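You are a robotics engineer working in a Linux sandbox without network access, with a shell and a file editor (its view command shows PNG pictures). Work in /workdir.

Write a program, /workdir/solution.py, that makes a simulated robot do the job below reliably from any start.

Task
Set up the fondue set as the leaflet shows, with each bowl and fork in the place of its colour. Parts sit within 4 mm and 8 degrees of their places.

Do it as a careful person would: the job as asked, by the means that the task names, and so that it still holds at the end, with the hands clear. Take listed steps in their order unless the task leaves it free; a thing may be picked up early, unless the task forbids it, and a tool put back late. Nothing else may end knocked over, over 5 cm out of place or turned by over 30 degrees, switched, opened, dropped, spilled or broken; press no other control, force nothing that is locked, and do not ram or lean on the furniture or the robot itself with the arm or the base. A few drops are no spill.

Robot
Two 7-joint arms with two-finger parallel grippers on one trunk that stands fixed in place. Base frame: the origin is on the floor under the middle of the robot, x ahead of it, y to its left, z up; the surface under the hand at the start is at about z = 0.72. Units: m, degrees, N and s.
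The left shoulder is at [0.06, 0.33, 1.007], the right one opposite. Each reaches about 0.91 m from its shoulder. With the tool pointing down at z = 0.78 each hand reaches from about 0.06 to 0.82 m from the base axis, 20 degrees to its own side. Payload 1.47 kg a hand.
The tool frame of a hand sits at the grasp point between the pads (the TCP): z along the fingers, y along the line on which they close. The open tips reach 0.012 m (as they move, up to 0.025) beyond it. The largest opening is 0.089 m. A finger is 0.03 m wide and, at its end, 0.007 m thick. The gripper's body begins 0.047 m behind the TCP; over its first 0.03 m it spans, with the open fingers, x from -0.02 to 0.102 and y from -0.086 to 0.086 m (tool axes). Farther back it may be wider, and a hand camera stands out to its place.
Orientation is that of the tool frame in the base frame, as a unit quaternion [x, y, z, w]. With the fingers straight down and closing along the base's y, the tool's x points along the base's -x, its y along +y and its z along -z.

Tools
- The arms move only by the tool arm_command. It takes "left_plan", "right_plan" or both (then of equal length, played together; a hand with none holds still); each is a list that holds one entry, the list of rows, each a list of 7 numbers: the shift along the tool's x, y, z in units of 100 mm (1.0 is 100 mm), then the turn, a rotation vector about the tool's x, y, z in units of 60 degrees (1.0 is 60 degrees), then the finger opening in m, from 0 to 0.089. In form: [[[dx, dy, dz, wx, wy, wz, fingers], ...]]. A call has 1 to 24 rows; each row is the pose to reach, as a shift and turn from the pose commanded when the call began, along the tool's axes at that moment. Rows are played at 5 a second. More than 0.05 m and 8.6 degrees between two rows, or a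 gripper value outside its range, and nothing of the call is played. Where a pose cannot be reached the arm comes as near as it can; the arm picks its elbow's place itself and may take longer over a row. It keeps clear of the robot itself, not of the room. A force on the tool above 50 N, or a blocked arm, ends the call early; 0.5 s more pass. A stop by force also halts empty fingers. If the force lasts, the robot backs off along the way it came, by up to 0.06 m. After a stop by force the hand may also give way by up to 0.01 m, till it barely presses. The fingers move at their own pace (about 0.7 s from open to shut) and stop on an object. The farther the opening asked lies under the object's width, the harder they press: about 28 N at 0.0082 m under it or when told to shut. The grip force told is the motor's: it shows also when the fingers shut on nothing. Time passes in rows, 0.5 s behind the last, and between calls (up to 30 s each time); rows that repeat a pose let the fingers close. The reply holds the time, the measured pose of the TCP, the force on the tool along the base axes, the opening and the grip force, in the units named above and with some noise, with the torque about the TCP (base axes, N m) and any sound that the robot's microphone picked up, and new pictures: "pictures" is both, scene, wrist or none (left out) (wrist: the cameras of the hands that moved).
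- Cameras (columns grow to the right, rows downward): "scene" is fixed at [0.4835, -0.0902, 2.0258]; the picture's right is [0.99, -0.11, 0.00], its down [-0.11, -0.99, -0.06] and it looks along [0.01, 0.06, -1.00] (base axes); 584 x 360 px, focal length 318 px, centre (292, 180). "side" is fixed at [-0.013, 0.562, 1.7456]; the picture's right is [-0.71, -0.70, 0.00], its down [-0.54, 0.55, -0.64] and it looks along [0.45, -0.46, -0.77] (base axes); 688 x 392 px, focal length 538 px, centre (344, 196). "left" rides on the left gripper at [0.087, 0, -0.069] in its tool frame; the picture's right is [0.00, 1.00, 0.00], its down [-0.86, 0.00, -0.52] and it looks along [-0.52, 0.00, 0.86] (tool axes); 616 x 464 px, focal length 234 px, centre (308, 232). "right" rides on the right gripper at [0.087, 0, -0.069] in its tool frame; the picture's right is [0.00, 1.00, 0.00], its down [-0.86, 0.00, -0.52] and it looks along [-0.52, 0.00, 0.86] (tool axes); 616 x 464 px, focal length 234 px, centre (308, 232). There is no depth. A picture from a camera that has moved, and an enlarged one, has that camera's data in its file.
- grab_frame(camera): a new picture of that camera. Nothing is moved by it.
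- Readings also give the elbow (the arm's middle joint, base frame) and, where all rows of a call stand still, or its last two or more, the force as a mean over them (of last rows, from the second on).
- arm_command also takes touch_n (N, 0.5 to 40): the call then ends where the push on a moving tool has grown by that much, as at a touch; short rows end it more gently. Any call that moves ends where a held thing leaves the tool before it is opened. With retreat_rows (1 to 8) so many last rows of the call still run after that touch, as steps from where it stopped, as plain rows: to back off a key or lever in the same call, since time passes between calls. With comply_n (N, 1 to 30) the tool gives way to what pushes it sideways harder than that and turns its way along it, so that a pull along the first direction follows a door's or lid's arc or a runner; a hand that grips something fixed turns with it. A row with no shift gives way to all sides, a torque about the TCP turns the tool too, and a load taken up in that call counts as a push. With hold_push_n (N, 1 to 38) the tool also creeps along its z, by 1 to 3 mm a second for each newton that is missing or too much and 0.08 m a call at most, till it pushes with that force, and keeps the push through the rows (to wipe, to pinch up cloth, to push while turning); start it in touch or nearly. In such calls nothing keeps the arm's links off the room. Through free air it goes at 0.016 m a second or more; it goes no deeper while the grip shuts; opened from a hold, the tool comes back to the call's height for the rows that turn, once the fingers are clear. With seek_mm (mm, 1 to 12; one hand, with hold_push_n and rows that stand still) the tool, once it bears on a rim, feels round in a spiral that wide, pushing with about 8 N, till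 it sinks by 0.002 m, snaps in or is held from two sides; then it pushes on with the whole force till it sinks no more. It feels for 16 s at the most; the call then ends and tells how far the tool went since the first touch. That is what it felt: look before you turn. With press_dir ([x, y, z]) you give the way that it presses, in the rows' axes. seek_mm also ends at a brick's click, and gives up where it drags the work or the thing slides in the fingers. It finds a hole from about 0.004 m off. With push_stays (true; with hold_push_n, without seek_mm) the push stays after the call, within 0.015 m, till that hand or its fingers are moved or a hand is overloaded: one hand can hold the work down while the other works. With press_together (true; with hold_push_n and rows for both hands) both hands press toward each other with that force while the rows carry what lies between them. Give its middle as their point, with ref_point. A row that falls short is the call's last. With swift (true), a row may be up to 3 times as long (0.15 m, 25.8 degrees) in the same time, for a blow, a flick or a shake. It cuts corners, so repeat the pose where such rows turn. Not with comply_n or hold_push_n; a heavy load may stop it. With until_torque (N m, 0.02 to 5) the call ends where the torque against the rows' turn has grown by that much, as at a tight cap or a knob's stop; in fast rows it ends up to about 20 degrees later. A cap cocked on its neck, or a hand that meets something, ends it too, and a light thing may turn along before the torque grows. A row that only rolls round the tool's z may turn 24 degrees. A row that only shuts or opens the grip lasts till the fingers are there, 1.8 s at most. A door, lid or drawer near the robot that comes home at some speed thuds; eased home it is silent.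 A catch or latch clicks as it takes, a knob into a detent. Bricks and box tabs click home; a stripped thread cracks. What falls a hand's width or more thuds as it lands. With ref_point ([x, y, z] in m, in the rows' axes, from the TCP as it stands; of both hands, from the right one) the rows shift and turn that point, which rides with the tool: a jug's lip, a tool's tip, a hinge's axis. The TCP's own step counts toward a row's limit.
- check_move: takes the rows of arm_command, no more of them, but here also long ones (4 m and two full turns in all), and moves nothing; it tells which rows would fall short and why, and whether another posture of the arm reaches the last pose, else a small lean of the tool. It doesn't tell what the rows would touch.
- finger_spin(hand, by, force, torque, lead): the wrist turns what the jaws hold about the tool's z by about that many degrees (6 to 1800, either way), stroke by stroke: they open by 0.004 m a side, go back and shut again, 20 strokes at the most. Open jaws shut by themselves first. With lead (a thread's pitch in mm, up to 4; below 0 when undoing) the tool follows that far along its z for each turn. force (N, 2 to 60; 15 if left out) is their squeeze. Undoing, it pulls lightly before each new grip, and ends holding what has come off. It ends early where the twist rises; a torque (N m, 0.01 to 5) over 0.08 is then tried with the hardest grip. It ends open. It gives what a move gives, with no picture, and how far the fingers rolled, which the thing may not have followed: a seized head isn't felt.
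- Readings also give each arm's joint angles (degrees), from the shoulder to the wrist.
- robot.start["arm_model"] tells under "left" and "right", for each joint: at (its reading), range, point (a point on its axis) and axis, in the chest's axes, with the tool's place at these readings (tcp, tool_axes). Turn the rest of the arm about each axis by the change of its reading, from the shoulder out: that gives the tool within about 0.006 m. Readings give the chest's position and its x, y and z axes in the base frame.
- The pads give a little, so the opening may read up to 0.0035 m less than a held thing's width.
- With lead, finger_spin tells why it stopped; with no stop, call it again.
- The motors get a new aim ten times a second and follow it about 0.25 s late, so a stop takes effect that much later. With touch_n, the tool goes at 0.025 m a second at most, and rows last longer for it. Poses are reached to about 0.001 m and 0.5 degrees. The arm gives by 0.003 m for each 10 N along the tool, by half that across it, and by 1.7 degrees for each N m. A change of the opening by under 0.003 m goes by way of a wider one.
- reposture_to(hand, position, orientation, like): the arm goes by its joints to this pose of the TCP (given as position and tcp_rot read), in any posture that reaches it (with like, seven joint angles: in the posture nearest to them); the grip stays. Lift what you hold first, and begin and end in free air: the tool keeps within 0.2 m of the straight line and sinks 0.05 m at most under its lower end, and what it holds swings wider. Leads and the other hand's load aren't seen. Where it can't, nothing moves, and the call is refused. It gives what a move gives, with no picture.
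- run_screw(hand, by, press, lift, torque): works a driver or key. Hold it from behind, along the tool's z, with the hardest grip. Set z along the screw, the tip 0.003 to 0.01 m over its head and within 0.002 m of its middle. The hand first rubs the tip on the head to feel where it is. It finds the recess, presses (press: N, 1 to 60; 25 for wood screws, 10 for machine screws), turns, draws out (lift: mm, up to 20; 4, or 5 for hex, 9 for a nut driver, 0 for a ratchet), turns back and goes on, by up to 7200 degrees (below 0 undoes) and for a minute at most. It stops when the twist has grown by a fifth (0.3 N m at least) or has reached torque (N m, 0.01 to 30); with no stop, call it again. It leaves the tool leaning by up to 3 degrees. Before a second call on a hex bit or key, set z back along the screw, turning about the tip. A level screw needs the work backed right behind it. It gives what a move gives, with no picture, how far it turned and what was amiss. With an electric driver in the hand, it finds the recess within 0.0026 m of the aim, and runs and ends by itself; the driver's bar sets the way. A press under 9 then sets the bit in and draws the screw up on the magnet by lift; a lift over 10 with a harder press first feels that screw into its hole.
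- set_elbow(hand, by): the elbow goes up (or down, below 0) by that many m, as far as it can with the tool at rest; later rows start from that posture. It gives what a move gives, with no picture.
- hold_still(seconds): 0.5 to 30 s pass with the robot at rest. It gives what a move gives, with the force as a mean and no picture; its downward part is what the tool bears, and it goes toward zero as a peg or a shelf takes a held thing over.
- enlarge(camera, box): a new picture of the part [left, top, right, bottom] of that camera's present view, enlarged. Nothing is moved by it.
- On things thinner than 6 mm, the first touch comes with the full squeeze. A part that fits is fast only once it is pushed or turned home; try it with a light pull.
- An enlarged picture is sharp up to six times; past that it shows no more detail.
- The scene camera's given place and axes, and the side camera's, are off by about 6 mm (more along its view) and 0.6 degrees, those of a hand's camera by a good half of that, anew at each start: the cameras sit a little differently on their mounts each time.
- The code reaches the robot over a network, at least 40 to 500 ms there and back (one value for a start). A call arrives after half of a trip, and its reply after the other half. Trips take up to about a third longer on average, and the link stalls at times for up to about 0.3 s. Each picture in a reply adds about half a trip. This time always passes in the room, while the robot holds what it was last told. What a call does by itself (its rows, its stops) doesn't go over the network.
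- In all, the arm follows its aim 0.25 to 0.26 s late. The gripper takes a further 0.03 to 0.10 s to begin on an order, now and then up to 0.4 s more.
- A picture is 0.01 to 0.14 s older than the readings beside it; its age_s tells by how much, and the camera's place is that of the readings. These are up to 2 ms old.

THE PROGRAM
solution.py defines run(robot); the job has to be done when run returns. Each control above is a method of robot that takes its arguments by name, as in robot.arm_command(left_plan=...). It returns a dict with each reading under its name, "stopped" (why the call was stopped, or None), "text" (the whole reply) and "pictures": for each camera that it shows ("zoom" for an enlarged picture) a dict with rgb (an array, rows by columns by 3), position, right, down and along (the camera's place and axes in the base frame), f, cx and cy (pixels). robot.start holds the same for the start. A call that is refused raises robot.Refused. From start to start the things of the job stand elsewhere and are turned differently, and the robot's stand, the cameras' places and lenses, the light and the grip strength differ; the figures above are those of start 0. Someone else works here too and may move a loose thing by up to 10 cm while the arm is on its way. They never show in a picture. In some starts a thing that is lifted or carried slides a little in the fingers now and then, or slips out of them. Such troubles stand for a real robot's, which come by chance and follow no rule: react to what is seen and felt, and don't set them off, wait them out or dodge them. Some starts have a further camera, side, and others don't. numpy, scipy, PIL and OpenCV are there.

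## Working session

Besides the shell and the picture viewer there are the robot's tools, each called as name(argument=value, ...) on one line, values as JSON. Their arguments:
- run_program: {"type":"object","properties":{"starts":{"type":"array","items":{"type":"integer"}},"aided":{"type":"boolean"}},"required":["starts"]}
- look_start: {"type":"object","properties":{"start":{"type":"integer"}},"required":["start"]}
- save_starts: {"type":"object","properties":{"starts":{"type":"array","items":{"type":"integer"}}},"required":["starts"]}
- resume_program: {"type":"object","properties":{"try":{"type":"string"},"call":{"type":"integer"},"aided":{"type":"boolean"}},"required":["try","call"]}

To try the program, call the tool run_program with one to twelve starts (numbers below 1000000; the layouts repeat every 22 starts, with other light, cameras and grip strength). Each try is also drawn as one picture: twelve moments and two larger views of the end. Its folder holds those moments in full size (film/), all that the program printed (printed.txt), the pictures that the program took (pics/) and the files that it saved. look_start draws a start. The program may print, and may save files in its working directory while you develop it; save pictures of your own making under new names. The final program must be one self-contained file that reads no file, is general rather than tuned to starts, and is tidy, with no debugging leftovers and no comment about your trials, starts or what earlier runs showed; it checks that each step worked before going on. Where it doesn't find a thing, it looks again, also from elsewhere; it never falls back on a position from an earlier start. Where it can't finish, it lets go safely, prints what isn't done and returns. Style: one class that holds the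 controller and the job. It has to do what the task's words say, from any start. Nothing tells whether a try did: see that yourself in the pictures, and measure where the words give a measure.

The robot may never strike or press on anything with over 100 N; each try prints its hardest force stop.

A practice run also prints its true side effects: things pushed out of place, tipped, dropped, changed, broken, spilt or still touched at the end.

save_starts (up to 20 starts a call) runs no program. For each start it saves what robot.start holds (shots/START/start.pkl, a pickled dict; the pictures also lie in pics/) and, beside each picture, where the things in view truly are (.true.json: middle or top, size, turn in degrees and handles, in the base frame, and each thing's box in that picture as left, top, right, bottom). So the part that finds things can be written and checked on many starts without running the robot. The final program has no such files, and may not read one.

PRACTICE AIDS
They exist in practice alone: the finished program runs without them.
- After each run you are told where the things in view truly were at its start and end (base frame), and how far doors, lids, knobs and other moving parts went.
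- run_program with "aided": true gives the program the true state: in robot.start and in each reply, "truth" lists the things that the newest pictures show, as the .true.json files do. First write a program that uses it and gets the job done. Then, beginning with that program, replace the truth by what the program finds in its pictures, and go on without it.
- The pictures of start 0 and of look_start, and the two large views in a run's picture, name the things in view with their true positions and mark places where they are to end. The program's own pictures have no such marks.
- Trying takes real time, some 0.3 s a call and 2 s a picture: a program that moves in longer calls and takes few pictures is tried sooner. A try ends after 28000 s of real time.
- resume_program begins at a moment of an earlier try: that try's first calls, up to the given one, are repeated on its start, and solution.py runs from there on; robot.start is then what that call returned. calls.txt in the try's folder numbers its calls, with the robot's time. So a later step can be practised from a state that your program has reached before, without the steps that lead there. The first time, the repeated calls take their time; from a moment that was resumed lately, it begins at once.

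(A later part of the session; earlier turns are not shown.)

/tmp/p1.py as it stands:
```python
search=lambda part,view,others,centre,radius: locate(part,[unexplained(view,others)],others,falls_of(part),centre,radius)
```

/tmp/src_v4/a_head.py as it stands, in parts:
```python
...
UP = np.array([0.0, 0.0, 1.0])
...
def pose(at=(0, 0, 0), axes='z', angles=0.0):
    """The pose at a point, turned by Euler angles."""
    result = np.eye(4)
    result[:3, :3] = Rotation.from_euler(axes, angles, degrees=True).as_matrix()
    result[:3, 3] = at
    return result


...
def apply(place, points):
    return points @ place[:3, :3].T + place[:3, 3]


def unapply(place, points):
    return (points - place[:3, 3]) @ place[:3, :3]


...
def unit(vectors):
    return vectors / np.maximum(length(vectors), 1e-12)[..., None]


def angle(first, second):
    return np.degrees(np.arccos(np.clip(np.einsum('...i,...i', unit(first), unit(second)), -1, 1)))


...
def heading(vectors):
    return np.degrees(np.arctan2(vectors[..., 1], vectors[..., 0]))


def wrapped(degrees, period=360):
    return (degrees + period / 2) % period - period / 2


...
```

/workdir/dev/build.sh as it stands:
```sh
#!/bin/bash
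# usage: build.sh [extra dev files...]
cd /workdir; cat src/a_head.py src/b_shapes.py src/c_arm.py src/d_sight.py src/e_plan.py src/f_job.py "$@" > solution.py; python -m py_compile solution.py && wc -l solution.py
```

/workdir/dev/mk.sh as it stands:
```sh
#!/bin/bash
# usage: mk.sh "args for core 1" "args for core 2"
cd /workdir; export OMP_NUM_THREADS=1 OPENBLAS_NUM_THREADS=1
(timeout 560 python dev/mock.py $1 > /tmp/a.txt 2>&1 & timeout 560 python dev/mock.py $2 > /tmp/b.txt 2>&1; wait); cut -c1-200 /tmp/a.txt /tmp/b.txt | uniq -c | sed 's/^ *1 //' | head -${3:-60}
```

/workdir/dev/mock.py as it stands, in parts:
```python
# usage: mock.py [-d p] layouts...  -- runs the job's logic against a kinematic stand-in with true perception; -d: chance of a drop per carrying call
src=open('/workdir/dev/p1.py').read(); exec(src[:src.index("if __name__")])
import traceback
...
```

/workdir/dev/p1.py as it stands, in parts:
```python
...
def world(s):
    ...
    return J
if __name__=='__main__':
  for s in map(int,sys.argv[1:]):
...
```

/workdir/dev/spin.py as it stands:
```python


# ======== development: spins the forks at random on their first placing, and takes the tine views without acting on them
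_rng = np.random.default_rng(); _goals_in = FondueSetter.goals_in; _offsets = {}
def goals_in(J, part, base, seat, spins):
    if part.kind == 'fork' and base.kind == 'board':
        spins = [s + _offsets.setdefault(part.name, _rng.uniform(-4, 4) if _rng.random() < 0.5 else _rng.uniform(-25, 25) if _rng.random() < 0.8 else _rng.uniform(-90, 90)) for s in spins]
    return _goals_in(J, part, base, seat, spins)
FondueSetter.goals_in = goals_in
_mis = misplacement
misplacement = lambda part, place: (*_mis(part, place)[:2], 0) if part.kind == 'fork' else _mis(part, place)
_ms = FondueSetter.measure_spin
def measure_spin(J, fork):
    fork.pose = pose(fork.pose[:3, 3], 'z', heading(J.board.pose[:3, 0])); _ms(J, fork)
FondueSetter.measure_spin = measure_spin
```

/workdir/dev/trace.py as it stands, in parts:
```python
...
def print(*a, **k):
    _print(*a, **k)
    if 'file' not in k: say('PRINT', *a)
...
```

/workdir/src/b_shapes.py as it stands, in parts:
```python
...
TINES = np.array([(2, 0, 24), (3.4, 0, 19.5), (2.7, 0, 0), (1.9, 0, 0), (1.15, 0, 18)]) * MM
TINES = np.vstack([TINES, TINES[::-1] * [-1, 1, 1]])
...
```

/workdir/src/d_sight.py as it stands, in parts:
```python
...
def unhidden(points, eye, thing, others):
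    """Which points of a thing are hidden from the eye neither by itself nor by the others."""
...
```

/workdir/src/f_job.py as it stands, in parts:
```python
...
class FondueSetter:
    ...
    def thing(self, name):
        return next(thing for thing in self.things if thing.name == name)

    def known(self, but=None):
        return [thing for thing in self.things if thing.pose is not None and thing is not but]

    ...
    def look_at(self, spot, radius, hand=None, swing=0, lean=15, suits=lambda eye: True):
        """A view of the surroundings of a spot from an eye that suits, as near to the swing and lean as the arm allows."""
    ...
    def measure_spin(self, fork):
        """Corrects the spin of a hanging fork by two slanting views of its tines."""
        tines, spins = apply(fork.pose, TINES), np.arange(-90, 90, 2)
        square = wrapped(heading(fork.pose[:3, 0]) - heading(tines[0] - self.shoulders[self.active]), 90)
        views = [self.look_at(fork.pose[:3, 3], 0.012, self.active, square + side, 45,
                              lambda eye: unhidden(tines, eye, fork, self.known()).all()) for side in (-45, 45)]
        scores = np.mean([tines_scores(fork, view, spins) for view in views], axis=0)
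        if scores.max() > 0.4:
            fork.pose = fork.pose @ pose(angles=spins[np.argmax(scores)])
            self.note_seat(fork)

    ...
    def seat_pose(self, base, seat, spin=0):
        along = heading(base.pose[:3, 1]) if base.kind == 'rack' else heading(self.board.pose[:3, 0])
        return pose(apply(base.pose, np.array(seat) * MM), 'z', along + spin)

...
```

```bash
cd /workdir; sed -i 's/tines, spins = apply(fork.pose, TINES), np.arange/tines, spins = apply(fork.pose, TINES[2:-2] * [1, 1, 1.3]), np.arange/' src/f_job.py; sed -i 's/TINES\[2:-2\] \* \[1, 1, 1.3\]/TINES[2:-2]/' src/f_job.py; cat > /tmp/t.py <<'EOF'
src=open('/workdir/dev/p1.py').read(); exec(src[:src.index("if __name__")])
for s in range(22):
    J=world(s); out=[]
    for p in J.parts[:14]:
        p.pose=J.seat_pose(J.thing(p.carrier),p.seat); p.done=True
        if p.kind=='fork':
            J.active='left'; got=[]; J.travel=lambda h,t:got.append(t); J.view=lambda *a:None; tines_scores=lambda *a:np.zeros(90)
            try: J.measure_spin(p)
            except RuntimeError as e: out.append('FAIL')
            for t in got:
                d=unapply(p.pose,apply(t,J.cameras['left'][:3,3])); out.append(f'{wrapped(heading(d)+90,180):.0f}/{90-angle(d,UP):.0f}')
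            out.append('|')
    print(s,' '.join(out))
EOF
OMP_NUM_THREADS=1 python /tmp/t.py
```

```text
0 FAIL | FAIL | FAIL | FAIL |
1 FAIL | FAIL | FAIL | FAIL |
2 FAIL | FAIL | FAIL | FAIL |
3 FAIL | FAIL | FAIL | FAIL |
4 FAIL | FAIL | FAIL | FAIL |
5 FAIL | FAIL | FAIL | FAIL |
6 FAIL | FAIL | FAIL | FAIL |
7 FAIL | FAIL | FAIL | FAIL |
8 FAIL | FAIL | FAIL | FAIL |
9 FAIL | FAIL | FAIL | FAIL |
10 FAIL | FAIL | FAIL | FAIL |
11 FAIL | FAIL | FAIL | FAIL |
12 FAIL | FAIL | FAIL | FAIL |
13 FAIL | FAIL | FAIL | FAIL |
14 FAIL | FAIL | FAIL | FAIL |
15 FAIL | FAIL | FAIL | FAIL |
16 FAIL | FAIL | FAIL | FAIL |
17 FAIL | FAIL | FAIL | FAIL |
18 FAIL | FAIL | FAIL | FAIL |
19 FAIL | FAIL | FAIL | FAIL |
20 FAIL | FAIL | FAIL | FAIL |
21 FAIL | FAIL | FAIL | FAIL |
```

```bash
cd /workdir; python - <<'EOF'
def rep(a,b):
    global s
    assert s.count(a)==1,(s.count(a),a); s=s.replace(a,b)
p='src/f_job.py'; s=open(p).read()
rep(s[s.index("        tines, spins = apply"):s.index("        scores = np.mean([tines")],'''        tines, spins = apply(fork.pose, TINES), np.arange(-90, 90, 2)

        def in_sight(eye):
            return unhidden(tines + 0.01 * unit(eye - tines), eye, fork, self.known()).mean() > 0.75

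        square = wrapped(heading(fork.pose[:3, 0]) - heading(tines[0] - self.shoulders[self.active]), 90)
        views = [self.look_at(fork.pose[:3, 3], 0.012, self.active, square + side, 45, in_sight) for side in (-45, 45)]
''')
open(p,'w').write(s)
EOF
OMP_NUM_THREADS=1 python /tmp/t.py
```

```text
0 16/75 -44/65 | 13/65 -47/65 | 11/65 -49/65 | 23/65 -52/65 |
1 -33/65 12/65 | -16/65 14/65 | 17/65 -73/45 | 19/65 -71/45 |
2 -40/65 -10/65 | -36/65 9/65 | -33/65 12/65 | -16/65 44/65 |
3 -36/65 9/65 | -33/65 12/65 | -30/65 30/65 | -57/65 33/65 |
4 -3/65 -3/65 | -45/65 15/65 | -57/65 18/65 | -24/65 21/65 |
5 -58/65 47/65 | 13/65 43/65 | 9/65 39/65 | 5/65 35/65 |
6 -43/65 -13/65 | -39/65 -9/65 | -36/65 -6/65 | -32/65 13/65 |
7 2/65 -58/65 | 20/65 -55/65 | 22/65 -68/55 | 24/65 -66/55 |
8 26/65 -49/65 | 8/65 -52/65 | 6/65 -54/65 | 3/65 -42/65 |
9 5/65 -40/65 | 17/65 -43/65 | -32/65 -2/65 | -37/65 -7/65 |
10 -57/65 33/65 | -54/65 36/65 | -50/65 40/65 | -47/65 43/65 |
11 -6/65 24/65 | -3/65 42/65 | 16/65 46/65 | -55/65 35/65 |
12 3/65 33/65 | 6/65 36/65 | 9/65 39/65 | 13/65 43/65 |
13 -5/65 10/65 | -32/65 13/65 | -29/65 16/65 | -26/65 34/65 |
14 -39/65 -9/65 | -35/65 -5/65 | -32/65 -2/65 | 1/65 -59/55 |
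15 12/75 -33/65 | 9/65 -36/65 | 6/65 -54/65 | 18/65 -42/65 |
16 3/65 33/65 | -15/65 30/65 | -18/65 -18/65 | 70/45 -20/65 |
17 -29/65 31/55 | -56/65 34/65 | -53/65 37/65 | -49/65 41/65 |
18 3/65 33/65 | 6/65 36/65 | 10/65 40/65 | 14/65 44/65 |
19 -9/65 36/65 | 9/65 39/65 | 12/65 42/65 | 16/65 46/65 |
20 -1/65 29/65 | -58/65 47/65 | -54/65 36/65 | -50/65 40/65 |
21 15/65 45/65 | -57/65 48/65 | -53/65 37/65 | -49/65 41/65 |
```

```bash
cd /workdir; dev/mk.sh "19" "3"; dev/build.sh dev/trace.py dev/spin.py
```

```text
start 19
The fondue set is set up.
   243 calls 699s sim 105 pics, cpu 10s, wrong: []
start 3
The fondue set is set up.
   257 calls 781s sim 105 pics, cpu 17s, wrong: []
1774 solution.py
```

run_program(starts=[110,111,113,114,118,119,123,126,127,129,130,131], aided=true)

```text
start 110: the program ran to its end; ended at 990 s after 388 calls; force stops 0; side effects: none; picture: runs/020_start110/film.png
truly, at the start (base frame, m): fondue board middle [0.543, -0.08, 0.779], turned -1.0 degrees; stand leg middle [0.415, 0.195, 0.768], turned -90.0 degrees; stand leg middle [0.47, 0.195, 0.768], turned -90.0 degrees; stand leg middle [0.525, 0.195, 0.768], turned -90.0 degrees; candle cup middle [0.378, -0.539, 0.732], turned 54.0 degrees; tea light middle [0.311, -0.427, 0.728], turned -75.0 degrees; pot ring middle [0.597, -0.278, 0.744], turned -90.0 degrees; fondue pot middle [0.455, -0.31, 0.758], turned 0.0 degrees; fondue lid middle [0.537, -0.471, 0.75], turned -90.0 degrees; red dip bowl middle [0.499, 0.082, 0.741], turned -45.0 degrees; red fondue fork middle [0.64, 0.245, 0.824], turned -90.0 degrees; yellow dip bowl middle [0.647, 0.408, 0.741], turned -33.0 degrees; yellow fondue fork middle [0.64, 0.345, 0.824], turned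 -90.0 degrees; green dip bowl middle [0.36, 0.1, 0.741], turned -15.0 degrees; green fondue fork middle [0.64, 0.195, 0.824], turned -90.0 degrees; blue dip bowl middle [0.521, 0.252, 0.749], turned -32.0 degrees
truly, at the end (base frame, m): fondue board middle [0.543, -0.08, 0.779], turned -1.0 degrees; stand leg middle [0.502, -0.124, 0.77], turned -90.0 degrees; stand leg middle [0.544, -0.054, 0.77], turned -91.0 degrees; stand leg middle [0.583, -0.125, 0.77], turned -91.0 degrees; candle cup middle [0.543, -0.101, 0.744], turned 52.0 degrees; tea light middle [0.543, -0.102, 0.756], turned -77.0 degrees; pot ring middle [0.544, -0.1, 0.804], turned -121.0 degrees; fondue pot middle [0.543, -0.132, 0.831], turned -2.0 degrees; fondue lid middle [0.545, -0.1, 0.875], turned -91.0 degrees; red dip bowl middle [0.431, -0.14, 0.753], turned -47.0 degrees; red fondue fork middle [0.473, 0.006, 0.83], turned -3.0 degrees; yellow dip bowl middle [0.431, -0.057, 0.753], turned 69.0 degrees; yellow fondue fork middle [0.521, 0.005, 0.83], turned -1.0 degrees; green dip bowl middle [0.656, -0.061, 0.753], turned -36.0 degrees; green fondue fork middle [0.569, 0.004, 0.83], turned -170.0 degrees; blue dip bowl middle [0.655, -0.145, 0.753], turned -11.0 degrees
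The fondue set is set up.

start 111: the program ran to its end; ended at 4568 s after 1124 calls; force stops 0; side effects: none; picture: runs/020_start111/film.png
truly, at the start (base frame, m): fondue board middle [0.574, -0.119, 0.779], turned 178.0 degrees; stand leg middle [0.515, 0.095, 0.768], turned -90.0 degrees; stand leg middle [0.57, 0.095, 0.768], turned -90.0 degrees; stand leg middle [0.625, 0.095, 0.768], turned -90.0 degrees; candle cup middle [0.433, -0.426, 0.732], turned 109.0 degrees; tea light middle [0.576, -0.582, 0.733], turned 180.0 degrees; pot ring middle [0.701, -0.371, 0.744], turned -87.0 degrees; fondue pot middle [0.561, -0.411, 0.758], turned 3.0 degrees; fondue lid middle [0.709, -0.499, 0.757], turned -87.0 degrees; red dip bowl middle [0.43, 0.226, 0.741], turned 118.0 degrees; red fondue fork middle [0.74, 0.145, 0.824], turned -90.0 degrees; yellow dip bowl middle [0.839, 0.191, 0.741], turned -4.0 degrees; yellow fondue fork middle [0.74, 0.245, 0.824], turned -90.0 degrees; green dip bowl middle [0.678, 0.264, 0.749], turned 176.0 degrees; green fondue fork middle [0.74, 0.095, 0.824], turned -90.0 degrees; blue dip bowl middle [0.423, 0.132, 0.741], turned -44.0 degrees
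truly, at the end (base frame, m): fondue board middle [0.574, -0.119, 0.779], turned 178.0 degrees; stand leg middle [0.515, 0.095, 0.768], turned -90.0 degrees; stand leg middle [0.57, 0.095, 0.768], turned -90.0 degrees; stand leg middle [0.625, 0.095, 0.768], turned -90.0 degrees; candle cup middle [0.433, -0.426, 0.732], turned 109.0 degrees; tea light middle [0.576, -0.582, 0.733], turned 180.0 degrees; pot ring middle [0.701, -0.371, 0.744], turned -87.0 degrees; fondue pot middle [0.561, -0.411, 0.758], turned 3.0 degrees; fondue lid middle [0.709, -0.499, 0.757], turned -87.0 degrees; red dip bowl middle [0.43, 0.226, 0.741], turned 118.0 degrees; red fondue fork middle [0.74, 0.145, 0.824], turned -90.0 degrees; yellow dip bowl middle [0.839, 0.191, 0.741], turned -4.0 degrees; yellow fondue fork middle [0.74, 0.245, 0.824], turned -90.0 degrees; green dip bowl middle [0.678, 0.264, 0.749], turned 176.0 degrees; green fondue fork middle [0.74, 0.095, 0.824], turned -90.0 degrees; blue dip bowl middle [0.423, 0.132, 0.741], turned -44.0 degrees
Setback: reposture_to was refused: it found no way there; nothing moved.
Not done: cup, tea light, leg, leg, leg, ring, blue bowl, green bowl, yellow bowl, red bowl, blue fork, green fork, yellow fork, red fork, pot, lid.

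start 113: the program ran to its end; ended at 1020 s after 387 calls; force stops 0; side effects: none; picture: runs/020_start113/film.png
truly, at the start (base frame, m): fondue board middle [0.645, -0.08, 0.779], turned -90.0 degrees; stand leg middle [0.553, 0.148, 0.768], turned -82.0 degrees; stand leg middle [0.607, 0.156, 0.768], turned -82.0 degrees; stand leg middle [0.662, 0.163, 0.768], turned -82.0 degrees; candle cup middle [0.43, -0.539, 0.732], turned 22.0 degrees; tea light middle [0.789, -0.227, 0.728], turned -98.0 degrees; pot ring middle [0.699, -0.342, 0.744], turned -93.0 degrees; fondue pot middle [0.429, -0.125, 0.75], turned -145.0 degrees; fondue lid middle [0.461, -0.33, 0.746], turned 148.0 degrees; red dip bowl middle [0.446, 0.289, 0.741], turned 29.0 degrees; red fondue fork middle [0.769, 0.229, 0.824], turned -82.0 degrees; yellow dip bowl middle [0.439, 0.092, 0.741], turned 86.0 degrees; yellow fondue fork middle [0.755, 0.328, 0.824], turned -82.0 degrees; green dip bowl middle [0.618, 0.332, 0.749], turned 91.0 degrees; green fondue fork middle [0.775, 0.179, 0.824], turned -82.0 degrees; blue dip bowl middle [0.645, 0.259, 0.749], turned 85.0 degrees
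truly, at the end (base frame, m): fondue board middle [0.644, -0.08, 0.779], turned -90.0 degrees; stand leg middle [0.601, -0.039, 0.77], turned -80.0 degrees; stand leg middle [0.671, -0.08, 0.77], turned -110.0 degrees; stand leg middle [0.601, -0.121, 0.77], turned -79.0 degrees; candle cup middle [0.624, -0.079, 0.744], turned 23.0 degrees; tea light middle [0.624, -0.08, 0.756], turned -56.0 degrees; pot ring middle [0.625, -0.08, 0.804], turned -90.0 degrees; fondue pot middle [0.594, -0.081, 0.831], turned -87.0 degrees; fondue lid middle [0.625, -0.08, 0.875], turned 149.0 degrees; red dip bowl middle [0.582, 0.033, 0.753], turned 28.0 degrees; red fondue fork middle [0.729, -0.008, 0.83], turned -91.0 degrees; yellow dip bowl middle [0.666, 0.032, 0.753], turned 48.0 degrees; yellow fondue fork middle [0.729, -0.055, 0.83], turned -67.0 degrees; green dip bowl middle [0.666, -0.192, 0.753], turned 112.0 degrees; green fondue fork middle [0.729, -0.104, 0.83], turned -90.0 degrees; blue dip bowl middle [0.583, -0.191, 0.753], turned 87.0 degrees
Setback: the left hand found no way.
Setback: the left hand found no way.
The fondue set is set up.

start 114: the program ran to its end; ended at 1128 s after 451 calls; force stops 0; side effects: none; picture: runs/020_start114/film.png
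truly, at the start (base frame, m): fondue board middle [0.667, -0.126, 0.779], turned -95.0 degrees; stand leg middle [0.515, 0.095, 0.768], turned -90.0 degrees; stand leg middle [0.57, 0.095, 0.768], turned -90.0 degrees; stand leg middle [0.625, 0.095, 0.768], turned -90.0 degrees; candle cup middle [0.453, -0.203, 0.732], turned -58.0 degrees; tea light middle [0.578, -0.658, 0.728], turned 14.0 degrees; pot ring middle [0.71, -0.383, 0.744], turned -86.0 degrees; fondue pot middle [0.57, -0.424, 0.758], turned 4.0 degrees; fondue lid middle [0.769, -0.554, 0.754], turned 73.0 degrees; red dip bowl middle [0.718, 0.312, 0.741], turned 147.0 degrees; red fondue fork middle [0.74, 0.145, 0.824], turned -90.0 degrees; yellow dip bowl middle [0.449, -0.049, 0.741], turned 39.0 degrees; yellow fondue fork middle [0.74, 0.245, 0.824], turned -90.0 degrees; green dip bowl middle [0.855, 0.244, 0.741], turned -37.0 degrees; green fondue fork middle [0.74, 0.095, 0.824], turned -90.0 degrees; blue dip bowl middle [0.438, 0.224, 0.741], turned 60.0 degrees
truly, at the end (base frame, m): fondue board middle [0.667, -0.126, 0.779], turned -95.0 degrees; stand leg middle [0.621, -0.163, 0.77], turned -86.0 degrees; stand leg middle [0.628, -0.082, 0.77], turned -85.0 degrees; stand leg middle [0.695, -0.128, 0.77], turned -96.0 degrees; candle cup middle [0.648, -0.124, 0.744], turned -64.0 degrees; tea light middle [0.649, -0.124, 0.756], turned 25.0 degrees; pot ring middle [0.648, -0.124, 0.804], turned -95.0 degrees; fondue pot middle [0.618, -0.12, 0.831], turned -98.0 degrees; fondue lid middle [0.648, -0.123, 0.875], turned 69.0 degrees; red dip bowl middle [0.616, -0.008, 0.753], turned 149.0 degrees; red fondue fork middle [0.759, -0.062, 0.83], turned -86.0 degrees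; yellow dip bowl middle [0.7, -0.017, 0.753], turned 105.0 degrees; yellow fondue fork middle [0.754, -0.11, 0.83], turned -82.0 degrees; green dip bowl middle [0.679, -0.24, 0.753], turned -26.0 degrees; green fondue fork middle [0.75, -0.158, 0.83], turned -99.0 degrees; blue dip bowl middle [0.596, -0.231, 0.753], turned 62.0 degrees
Setback: the green bowl slipped out of the fingers.
The fondue set is set up.

start 118: the program ran to its end; ended at 1069 s after 421 calls; force stops 0; side effects: none; picture: runs/020_start118/film.png
truly, at the start (base frame, m): fondue board middle [0.591, -0.109, 0.779], turned 4.0 degrees; stand leg middle [0.486, 0.061, 0.768], turned -90.0 degrees; stand leg middle [0.541, 0.061, 0.768], turned -90.0 degrees; stand leg middle [0.596, 0.061, 0.768], turned -90.0 degrees; candle cup middle [0.555, -0.595, 0.732], turned -95.0 degrees; tea light middle [0.591, -0.513, 0.736], turned 25.0 degrees; pot ring middle [0.663, -0.334, 0.744], turned -93.0 degrees; fondue pot middle [0.442, -0.418, 0.758], turned -163.0 degrees; fondue lid middle [0.727, -0.519, 0.75], turned -20.0 degrees; red dip bowl middle [0.743, 0.291, 0.741], turned -2.0 degrees; red fondue fork middle [0.711, 0.11, 0.824], turned -90.0 degrees; yellow dip bowl middle [0.497, 0.151, 0.749], turned -34.0 degrees; yellow fondue fork middle [0.712, 0.21, 0.824], turned -90.0 degrees; green dip bowl middle [0.463, 0.298, 0.741], turned 93.0 degrees; green fondue fork middle [0.711, 0.06, 0.824], turned -90.0 degrees; blue dip bowl middle [0.635, 0.233, 0.749], turned -102.0 degrees
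truly, at the end (base frame, m): fondue board middle [0.59, -0.111, 0.779], turned 4.0 degrees; stand leg middle [0.552, -0.157, 0.77], turned -87.0 degrees; stand leg middle [0.633, -0.152, 0.77], turned -86.0 degrees; stand leg middle [0.588, -0.084, 0.77], turned -87.0 degrees; candle cup middle [0.592, -0.131, 0.744], turned -87.0 degrees; tea light middle [0.592, -0.13, 0.756], turned 29.0 degrees; pot ring middle [0.591, -0.131, 0.804], turned -116.0 degrees; fondue pot middle [0.592, -0.162, 0.831], turned 0.0 degrees; fondue lid middle [0.593, -0.13, 0.875], turned -17.0 degrees; red dip bowl middle [0.482, -0.179, 0.753], turned 20.0 degrees; red fondue fork middle [0.513, -0.031, 0.83], turned -18.0 degrees; yellow dip bowl middle [0.477, -0.097, 0.753], turned -37.0 degrees; yellow fondue fork middle [0.561, -0.028, 0.83], turned -177.0 degrees; green dip bowl middle [0.7, -0.082, 0.753], turned 90.0 degrees; green fondue fork middle [0.609, -0.025, 0.83], turned -175.0 degrees; blue dip bowl middle [0.706, -0.166, 0.753], turned -153.0 degrees
Setback: the blue bowl slipped out of the fingers.
The fondue set is set up.

start 119: the program ran to its end; ended at 919 s after 392 calls; force stops 0; side effects: none; picture: runs/020_start119/film.png
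truly, at the start (base frame, m): fondue board middle [0.479, -0.025, 0.779], turned 11.0 degrees; stand leg middle [0.415, 0.195, 0.768], turned -90.0 degrees; stand leg middle [0.47, 0.195, 0.768], turned -90.0 degrees; stand leg middle [0.525, 0.195, 0.768], turned -90.0 degrees; candle cup middle [0.535, -0.403, 0.74], turned 129.0 degrees; tea light middle [0.47, -0.542, 0.728], turned -76.0 degrees; pot ring middle [0.613, -0.293, 0.744], turned -90.0 degrees; fondue pot middle [0.339, -0.278, 0.75], turned 1.0 degrees; fondue lid middle [0.666, -0.463, 0.754], turned -138.0 degrees; red dip bowl middle [0.348, 0.175, 0.741], turned 37.0 degrees; red fondue fork middle [0.64, 0.245, 0.824], turned -90.0 degrees; yellow dip bowl middle [0.472, 0.251, 0.749], turned 167.0 degrees; yellow fondue fork middle [0.64, 0.345, 0.824], turned -90.0 degrees; green dip bowl middle [0.582, 0.281, 0.749], turned -119.0 degrees; green fondue fork middle [0.64, 0.195, 0.824], turned -90.0 degrees; blue dip bowl middle [0.84, 0.308, 0.741], turned -129.0 degrees
truly, at the end (base frame, m): fondue board middle [0.479, -0.025, 0.779], turned 11.0 degrees; stand leg middle [0.528, -0.06, 0.77], turned -89.0 degrees; stand leg middle [0.448, -0.076, 0.77], turned -89.0 degrees; stand leg middle [0.474, 0.001, 0.77], turned -79.0 degrees; candle cup middle [0.484, -0.044, 0.744], turned 125.0 degrees; tea light middle [0.485, -0.044, 0.756], turned -67.0 degrees; pot ring middle [0.484, -0.044, 0.804], turned -108.0 degrees; fondue pot middle [0.488, -0.075, 0.831], turned 9.0 degrees; fondue lid middle [0.485, -0.043, 0.875], turned -138.0 degrees; red dip bowl middle [0.381, -0.108, 0.753], turned 38.0 degrees; red fondue fork middle [0.392, 0.044, 0.83], turned -8.0 degrees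; yellow dip bowl middle [0.365, -0.026, 0.753], turned 167.0 degrees; yellow fondue fork middle [0.439, 0.054, 0.83], turned -157.0 degrees; green dip bowl middle [0.584, 0.018, 0.753], turned -64.0 degrees; green fondue fork middle [0.486, 0.063, 0.83], turned -158.0 degrees; blue dip bowl middle [0.601, -0.064, 0.753], turned -108.0 degrees
The fondue set is set up.

start 123: the program ran to its end; ended at 1082 s after 418 calls; force stops 0; side effects: none; picture: runs/020_start123/film.png
truly, at the start (base frame, m): fondue board middle [0.639, -0.12, 0.779], turned -94.0 degrees; stand leg middle [0.515, 0.095, 0.768], turned -90.0 degrees; stand leg middle [0.57, 0.095, 0.768], turned -90.0 degrees; stand leg middle [0.625, 0.095, 0.768], turned -90.0 degrees; candle cup middle [0.454, -0.247, 0.732], turned -5.0 degrees; tea light middle [0.542, -0.668, 0.728], turned 76.0 degrees; pot ring middle [0.697, -0.378, 0.744], turned -90.0 degrees; fondue pot middle [0.5, -0.52, 0.758], turned -93.0 degrees; fondue lid middle [0.731, -0.529, 0.757], turned -13.0 degrees; red dip bowl middle [0.509, 0.293, 0.746], turned 11.0 degrees; red fondue fork middle [0.74, 0.145, 0.824], turned -90.0 degrees; yellow dip bowl middle [0.453, -0.101, 0.741], turned -164.0 degrees; yellow fondue fork middle [0.74, 0.245, 0.824], turned -90.0 degrees; green dip bowl middle [0.415, 0.199, 0.741], turned 136.0 degrees; green fondue fork middle [0.74, 0.095, 0.824], turned -90.0 degrees; blue dip bowl middle [0.457, -0.017, 0.741], turned -95.0 degrees
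truly, at the end (base frame, m): fondue board middle [0.639, -0.12, 0.779], turned -94.0 degrees; stand leg middle [0.593, -0.158, 0.77], turned -94.0 degrees; stand leg middle [0.597, -0.077, 0.77], turned -94.0 degrees; stand leg middle [0.665, -0.122, 0.77], turned -94.0 degrees; candle cup middle [0.619, -0.118, 0.744], turned 1.0 degrees; tea light middle [0.618, -0.118, 0.756], turned 73.0 degrees; pot ring middle [0.619, -0.119, 0.804], turned -93.0 degrees; fondue pot middle [0.588, -0.117, 0.831], turned -96.0 degrees; fondue lid middle [0.621, -0.119, 0.875], turned -18.0 degrees; red dip bowl middle [0.583, -0.005, 0.753], turned 7.0 degrees; red fondue fork middle [0.728, -0.054, 0.83], turned -92.0 degrees; yellow dip bowl middle [0.667, -0.01, 0.753], turned -158.0 degrees; yellow fondue fork middle [0.725, -0.102, 0.83], turned -166.0 degrees; green dip bowl middle [0.653, -0.234, 0.753], turned 133.0 degrees; green fondue fork middle [0.722, -0.15, 0.83], turned -90.0 degrees; blue dip bowl middle [0.569, -0.228, 0.753], turned -98.0 degrees
Setback: the ring slipped out of the fingers.
Setback: the red bowl slipped out of the fingers.
The fondue set is set up.

start 126: the program ran to its end; ended at 1082 s after 440 calls; force stops 0; side effects: none; picture: runs/020_start126/film.png
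truly, at the start (base frame, m): fondue board middle [0.676, -0.132, 0.779], turned 95.0 degrees; stand leg middle [0.515, 0.095, 0.768], turned -90.0 degrees; stand leg middle [0.57, 0.095, 0.768], turned -90.0 degrees; stand leg middle [0.625, 0.095, 0.768], turned -90.0 degrees; candle cup middle [0.496, -0.144, 0.732], turned 43.0 degrees; tea light middle [0.412, -0.381, 0.728], turned 105.0 degrees; pot ring middle [0.691, -0.385, 0.744], turned -85.0 degrees; fondue pot middle [0.549, -0.483, 0.758], turned 176.0 degrees; fondue lid middle [0.752, -0.579, 0.75], turned 32.0 degrees; red dip bowl middle [0.492, 0.309, 0.741], turned -132.0 degrees; red fondue fork middle [0.74, 0.145, 0.824], turned -90.0 degrees; yellow dip bowl middle [0.851, 0.264, 0.741], turned -99.0 degrees; yellow fondue fork middle [0.74, 0.245, 0.824], turned -90.0 degrees; green dip bowl middle [0.648, 0.251, 0.749], turned -94.0 degrees; green fondue fork middle [0.74, 0.095, 0.824], turned -90.0 degrees; blue dip bowl middle [0.408, 0.149, 0.741], turned 123.0 degrees
truly, at the end (base frame, m): fondue board middle [0.676, -0.132, 0.779], turned 95.0 degrees; stand leg middle [0.716, -0.088, 0.77], turned -86.0 degrees; stand leg middle [0.723, -0.169, 0.77], turned -85.0 degrees; stand leg middle [0.65, -0.134, 0.77], turned -95.0 degrees; candle cup middle [0.697, -0.131, 0.744], turned 38.0 degrees; tea light middle [0.698, -0.13, 0.756], turned 91.0 degrees; pot ring middle [0.697, -0.13, 0.804], turned -26.0 degrees; fondue pot middle [0.727, -0.127, 0.831], turned 95.0 degrees; fondue lid middle [0.696, -0.131, 0.875], turned 37.0 degrees; red dip bowl middle [0.748, -0.238, 0.753], turned -125.0 degrees; red fondue fork middle [0.597, -0.211, 0.83], turned -68.0 degrees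; yellow dip bowl middle [0.664, -0.245, 0.753], turned -103.0 degrees; yellow fondue fork middle [0.594, -0.163, 0.83], turned -66.0 degrees; green dip bowl middle [0.645, -0.022, 0.753], turned -121.0 degrees; green fondue fork middle [0.589, -0.116, 0.83], turned -92.0 degrees; blue dip bowl middle [0.729, -0.016, 0.753], turned 168.0 degrees
Setback: the grip on the blue bowl missed.
Setback: the blue bowl is not where it was.
Setback: the yellow bowl slipped out of the fingers.
The fondue set is set up.

start 127: the program ran to its end; ended at 987 s after 398 calls; force stops 0; side effects: none; picture: runs/020_start127/film.png
truly, at the start (base frame, m): fondue board middle [0.623, -0.014, 0.779], turned -94.0 degrees; stand leg middle [0.515, 0.195, 0.768], turned -90.0 degrees; stand leg middle [0.57, 0.195, 0.768], turned -90.0 degrees; stand leg middle [0.625, 0.195, 0.768], turned -90.0 degrees; candle cup middle [0.451, -0.055, 0.732], turned 60.0 degrees; tea light middle [0.87, -0.334, 0.728], turned 2.0 degrees; pot ring middle [0.667, -0.297, 0.744], turned -82.0 degrees; fondue pot middle [0.511, -0.452, 0.758], turned -54.0 degrees; fondue lid middle [0.76, -0.48, 0.749], turned 84.0 degrees; red dip bowl middle [0.595, 0.418, 0.741], turned 75.0 degrees; red fondue fork middle [0.74, 0.245, 0.824], turned -90.0 degrees; yellow dip bowl middle [0.426, 0.13, 0.741], turned -87.0 degrees; yellow fondue fork middle [0.74, 0.345, 0.824], turned -90.0 degrees; green dip bowl middle [0.618, 0.286, 0.749], turned -143.0 degrees; green fondue fork middle [0.74, 0.195, 0.824], turned -90.0 degrees; blue dip bowl middle [0.842, 0.38, 0.741], turned 67.0 degrees
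truly, at the end (base frame, m): fondue board middle [0.623, -0.014, 0.779], turned -94.0 degrees; stand leg middle [0.65, -0.016, 0.77], turned -94.0 degrees; stand leg middle [0.583, 0.029, 0.77], turned -84.0 degrees; stand leg middle [0.577, -0.052, 0.77], turned -94.0 degrees; candle cup middle [0.603, -0.013, 0.744], turned 56.0 degrees; tea light middle [0.603, -0.013, 0.756], turned -4.0 degrees; pot ring middle [0.604, -0.013, 0.804], turned -94.0 degrees; fondue pot middle [0.573, -0.011, 0.831], turned -92.0 degrees; fondue lid middle [0.606, -0.013, 0.875], turned 82.0 degrees; red dip bowl middle [0.569, 0.101, 0.753], turned 73.0 degrees; red fondue fork middle [0.713, 0.052, 0.83], turned -35.0 degrees; yellow dip bowl middle [0.652, 0.096, 0.753], turned -142.0 degrees; yellow fondue fork middle [0.709, 0.004, 0.83], turned 168.0 degrees; green dip bowl middle [0.637, -0.127, 0.753], turned -115.0 degrees; green fondue fork middle [0.706, -0.044, 0.83], turned -96.0 degrees; blue dip bowl middle [0.554, -0.122, 0.753], turned 96.0 degrees
Setback: the blue bowl slipped out of the fingers.
The fondue set is set up.

start 129: the program ran to its end; ended at 1148 s after 417 calls; force stops 0; side effects: none; picture: runs/020_start129/film.png
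truly, at the start (base frame, m): fondue board middle [0.53, -0.028, 0.779], turned -88.0 degrees; stand leg middle [0.415, 0.195, 0.768], turned -90.0 degrees; stand leg middle [0.47, 0.195, 0.768], turned -90.0 degrees; stand leg middle [0.525, 0.195, 0.768], turned -90.0 degrees; candle cup middle [0.373, -0.44, 0.737], turned -107.0 degrees; tea light middle [0.474, -0.247, 0.736], turned -115.0 degrees; pot ring middle [0.597, -0.278, 0.744], turned -90.0 degrees; fondue pot middle [0.373, -0.293, 0.756], turned 179.0 degrees; fondue lid middle [0.6, -0.478, 0.75], turned -163.0 degrees; red dip bowl middle [0.82, 0.199, 0.741], turned 102.0 degrees; red fondue fork middle [0.64, 0.245, 0.824], turned -90.0 degrees; yellow dip bowl middle [0.567, 0.256, 0.749], turned -84.0 degrees; yellow fondue fork middle [0.64, 0.345, 0.824], turned -90.0 degrees; green dip bowl middle [0.325, 0.329, 0.741], turned -102.0 degrees; green fondue fork middle [0.64, 0.195, 0.824], turned -90.0 degrees; blue dip bowl middle [0.338, 0.1, 0.741], turned 123.0 degrees
truly, at the end (base frame, m): fondue board middle [0.53, -0.028, 0.779], turned -88.0 degrees; stand leg middle [0.489, -0.07, 0.77], turned -82.0 degrees; stand leg middle [0.485, 0.011, 0.77], turned -88.0 degrees; stand leg middle [0.557, -0.027, 0.77], turned -98.0 degrees; candle cup middle [0.511, -0.029, 0.744], turned -81.0 degrees; tea light middle [0.512, -0.029, 0.756], turned -113.0 degrees; pot ring middle [0.511, -0.029, 0.804], turned -87.0 degrees; fondue pot middle [0.479, -0.03, 0.831], turned -90.0 degrees; fondue lid middle [0.512, -0.029, 0.875], turned -161.0 degrees; red dip bowl middle [0.464, 0.081, 0.753], turned 44.0 degrees; red fondue fork middle [0.612, 0.047, 0.83], turned -78.0 degrees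; yellow dip bowl middle [0.548, 0.085, 0.753], turned -140.0 degrees; yellow fondue fork middle [0.614, 0.0, 0.83], turned -103.0 degrees; green dip bowl middle [0.556, -0.139, 0.753], turned -97.0 degrees; green fondue fork middle [0.616, -0.049, 0.83], turned -95.0 degrees; blue dip bowl middle [0.473, -0.143, 0.753], turned 123.0 degrees
Setback: the pot slipped out of the fingers.
The fondue set is set up.

start 130: the program ran to its end; ended at 1033 s after 393 calls; force stops 0; side effects: none; picture: runs/020_start130/film.png
truly, at the start (base frame, m): fondue board middle [0.553, -0.02, 0.779], turned -96.0 degrees; stand leg middle [0.415, 0.195, 0.768], turned -90.0 degrees; stand leg middle [0.47, 0.195, 0.768], turned -90.0 degrees; stand leg middle [0.525, 0.195, 0.768], turned -90.0 degrees; candle cup middle [0.45, -0.534, 0.732], turned -117.0 degrees; tea light middle [0.376, -0.475, 0.728], turned 177.0 degrees; pot ring middle [0.592, -0.267, 0.744], turned -91.0 degrees; fondue pot middle [0.449, -0.297, 0.758], turned -1.0 degrees; fondue lid middle [0.62, -0.461, 0.751], turned -35.0 degrees; red dip bowl middle [0.836, 0.266, 0.741], turned 117.0 degrees; red fondue fork middle [0.64, 0.245, 0.824], turned -90.0 degrees; yellow dip bowl middle [0.334, 0.155, 0.741], turned -140.0 degrees; yellow fondue fork middle [0.64, 0.345, 0.824], turned -90.0 degrees; green dip bowl middle [0.554, 0.256, 0.749], turned -111.0 degrees; green fondue fork middle [0.64, 0.195, 0.824], turned -90.0 degrees; blue dip bowl middle [0.344, 0.049, 0.741], turned 123.0 degrees
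truly, at the end (base frame, m): fondue board middle [0.552, -0.02, 0.779], turned -97.0 degrees; stand leg middle [0.504, -0.055, 0.77], turned -87.0 degrees; stand leg middle [0.513, 0.026, 0.77], turned -86.0 degrees; stand leg middle [0.579, -0.023, 0.77], turned -89.0 degrees; candle cup middle [0.533, -0.018, 0.744], turned -118.0 degrees; tea light middle [0.533, -0.018, 0.756], turned 151.0 degrees; pot ring middle [0.532, -0.017, 0.804], turned -96.0 degrees; fondue pot middle [0.501, -0.015, 0.831], turned -93.0 degrees; fondue lid middle [0.534, -0.016, 0.875], turned -30.0 degrees; red dip bowl middle [0.503, 0.099, 0.753], turned 61.0 degrees; red fondue fork middle [0.644, 0.042, 0.83], turned -89.0 degrees; yellow dip bowl middle [0.586, 0.089, 0.753], turned 154.0 degrees; yellow fondue fork middle [0.639, -0.006, 0.83], turned -100.0 degrees; green dip bowl middle [0.561, -0.134, 0.753], turned -144.0 degrees; green fondue fork middle [0.634, -0.053, 0.83], turned -94.0 degrees; blue dip bowl middle [0.478, -0.124, 0.753], turned 127.0 degrees
The fondue set is set up.

start 131: the program ran to its end; ended at 952 s after 404 calls; force stops 0; side effects: none; picture: runs/020_start131/film.png
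truly, at the start (base frame, m): fondue board middle [0.533, 0.028, 0.779], turned -94.0 degrees; stand leg middle [0.376, 0.247, 0.768], turned -89.0 degrees; stand leg middle [0.431, 0.248, 0.768], turned -89.0 degrees; stand leg middle [0.486, 0.249, 0.768], turned -89.0 degrees; candle cup middle [0.291, -0.385, 0.732], turned 58.0 degrees; tea light middle [0.447, -0.451, 0.728], turned 5.0 degrees; pot ring middle [0.547, -0.228, 0.744], turned -90.0 degrees; fondue pot middle [0.281, -0.153, 0.75], turned -27.0 degrees; fondue lid middle [0.568, -0.428, 0.75], turned -79.0 degrees; red dip bowl middle [0.387, 0.451, 0.745], turned 110.0 degrees; red fondue fork middle [0.6, 0.301, 0.824], turned -89.0 degrees; yellow dip bowl middle [0.543, 0.409, 0.749], turned 168.0 degrees; yellow fondue fork middle [0.599, 0.401, 0.824], turned -89.0 degrees; green dip bowl middle [0.31, 0.02, 0.741], turned 139.0 degrees; green fondue fork middle [0.601, 0.251, 0.824], turned -89.0 degrees; blue dip bowl middle [0.807, 0.306, 0.741], turned 140.0 degrees
truly, at the end (base frame, m): fondue board middle [0.533, 0.028, 0.779], turned -94.0 degrees; stand leg middle [0.492, 0.072, 0.77], turned -94.0 degrees; stand leg middle [0.487, -0.01, 0.77], turned -94.0 degrees; stand leg middle [0.56, 0.027, 0.77], turned -103.0 degrees; candle cup middle [0.513, 0.029, 0.744], turned 24.0 degrees; tea light middle [0.512, 0.028, 0.756], turned 3.0 degrees; pot ring middle [0.513, 0.029, 0.804], turned -94.0 degrees; fondue pot middle [0.482, 0.031, 0.831], turned -91.0 degrees; fondue lid middle [0.514, 0.029, 0.875], turned -83.0 degrees; red dip bowl middle [0.479, 0.143, 0.753], turned 106.0 degrees; red fondue fork middle [0.622, 0.094, 0.83], turned -98.0 degrees; yellow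 dip bowl middle [0.561, 0.138, 0.753], turned 116.0 degrees; yellow fondue fork middle [0.619, 0.046, 0.83], turned -74.0 degrees; green dip bowl middle [0.547, -0.086, 0.753], turned 124.0 degrees; green fondue fork middle [0.616, -0.001, 0.83], turned -95.0 degrees; blue dip bowl middle [0.463, -0.08, 0.753], turned 178.0 degrees
Setback: the grip on the yellow bowl missed.
Setback: the yellow bowl is not where it was.
The fondue set is set up.
```

```bash
cd /workdir; ls; ls dev src; wc -l src/*.py; ls runs | tail -30
```

```text
__pycache__
dev
pics
runs
shots
solution.py
src
start0
dev:
base.py
build.sh
cal0.pkl
cal1.pkl
cal10.pkl
cal2.pkl
cal3.pkl
cal4.pkl
cal5.pkl
cal6.pkl
cal7.pkl
cal8.pkl
cal9.pkl
cases.py
collect.py
corr0.npy
corr0R.npy
cs.py
drops.py
exp_head.py
fb.py
fmt.sh
hb.py
hb2.py
held.py
hz.py
kin0.py
leaf.py
leaflets.pkl
leafmosaic.py
lg.sh
lib.py
m1.py
m2.py
m3.py
m4.py
m5.py
m6.py
m7.py
mb.py
meas.py
mk.sh
mkexp.py
mock.py
montage.py
mv.py
p1.py
pb.py
rb.py
rbs.py
refit.py
rz.py
show.py
spin.py
stress.py
sv.py
sv2.py
sv3.py
sv4.py
t1.py
t2.py
tab.py
things0.pkl
things1.pkl
things10.pkl
things2.pkl
things3.pkl
things4.pkl
things5.pkl
things6.pkl
things7.pkl
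things8.pkl
things9.pkl
trace.py
two.sh
v.py
vv.py

src:
a_head.py
b_shapes.py
c_arm.py
d_sight.py
e_plan.py
f_job.py
  246 src/a_head.py
   90 src/b_shapes.py
   64 src/c_arm.py
  408 src/d_sight.py
  212 src/e_plan.py
  657 src/f_job.py
 1677 total
017_start50
017_start51
017_start53
017_start54
017_start56
018_start100
018_start102
018_start103
018_start105
018_start106
018_start90
018_start93
018_start94
018_start95
018_start97
018_start98
018_start99
019_start100
020_start110
020_start111
020_start113
020_start114
020_start118
020_start119
020_start123
020_start126
020_start127
020_start129
020_start130
020_start131
```

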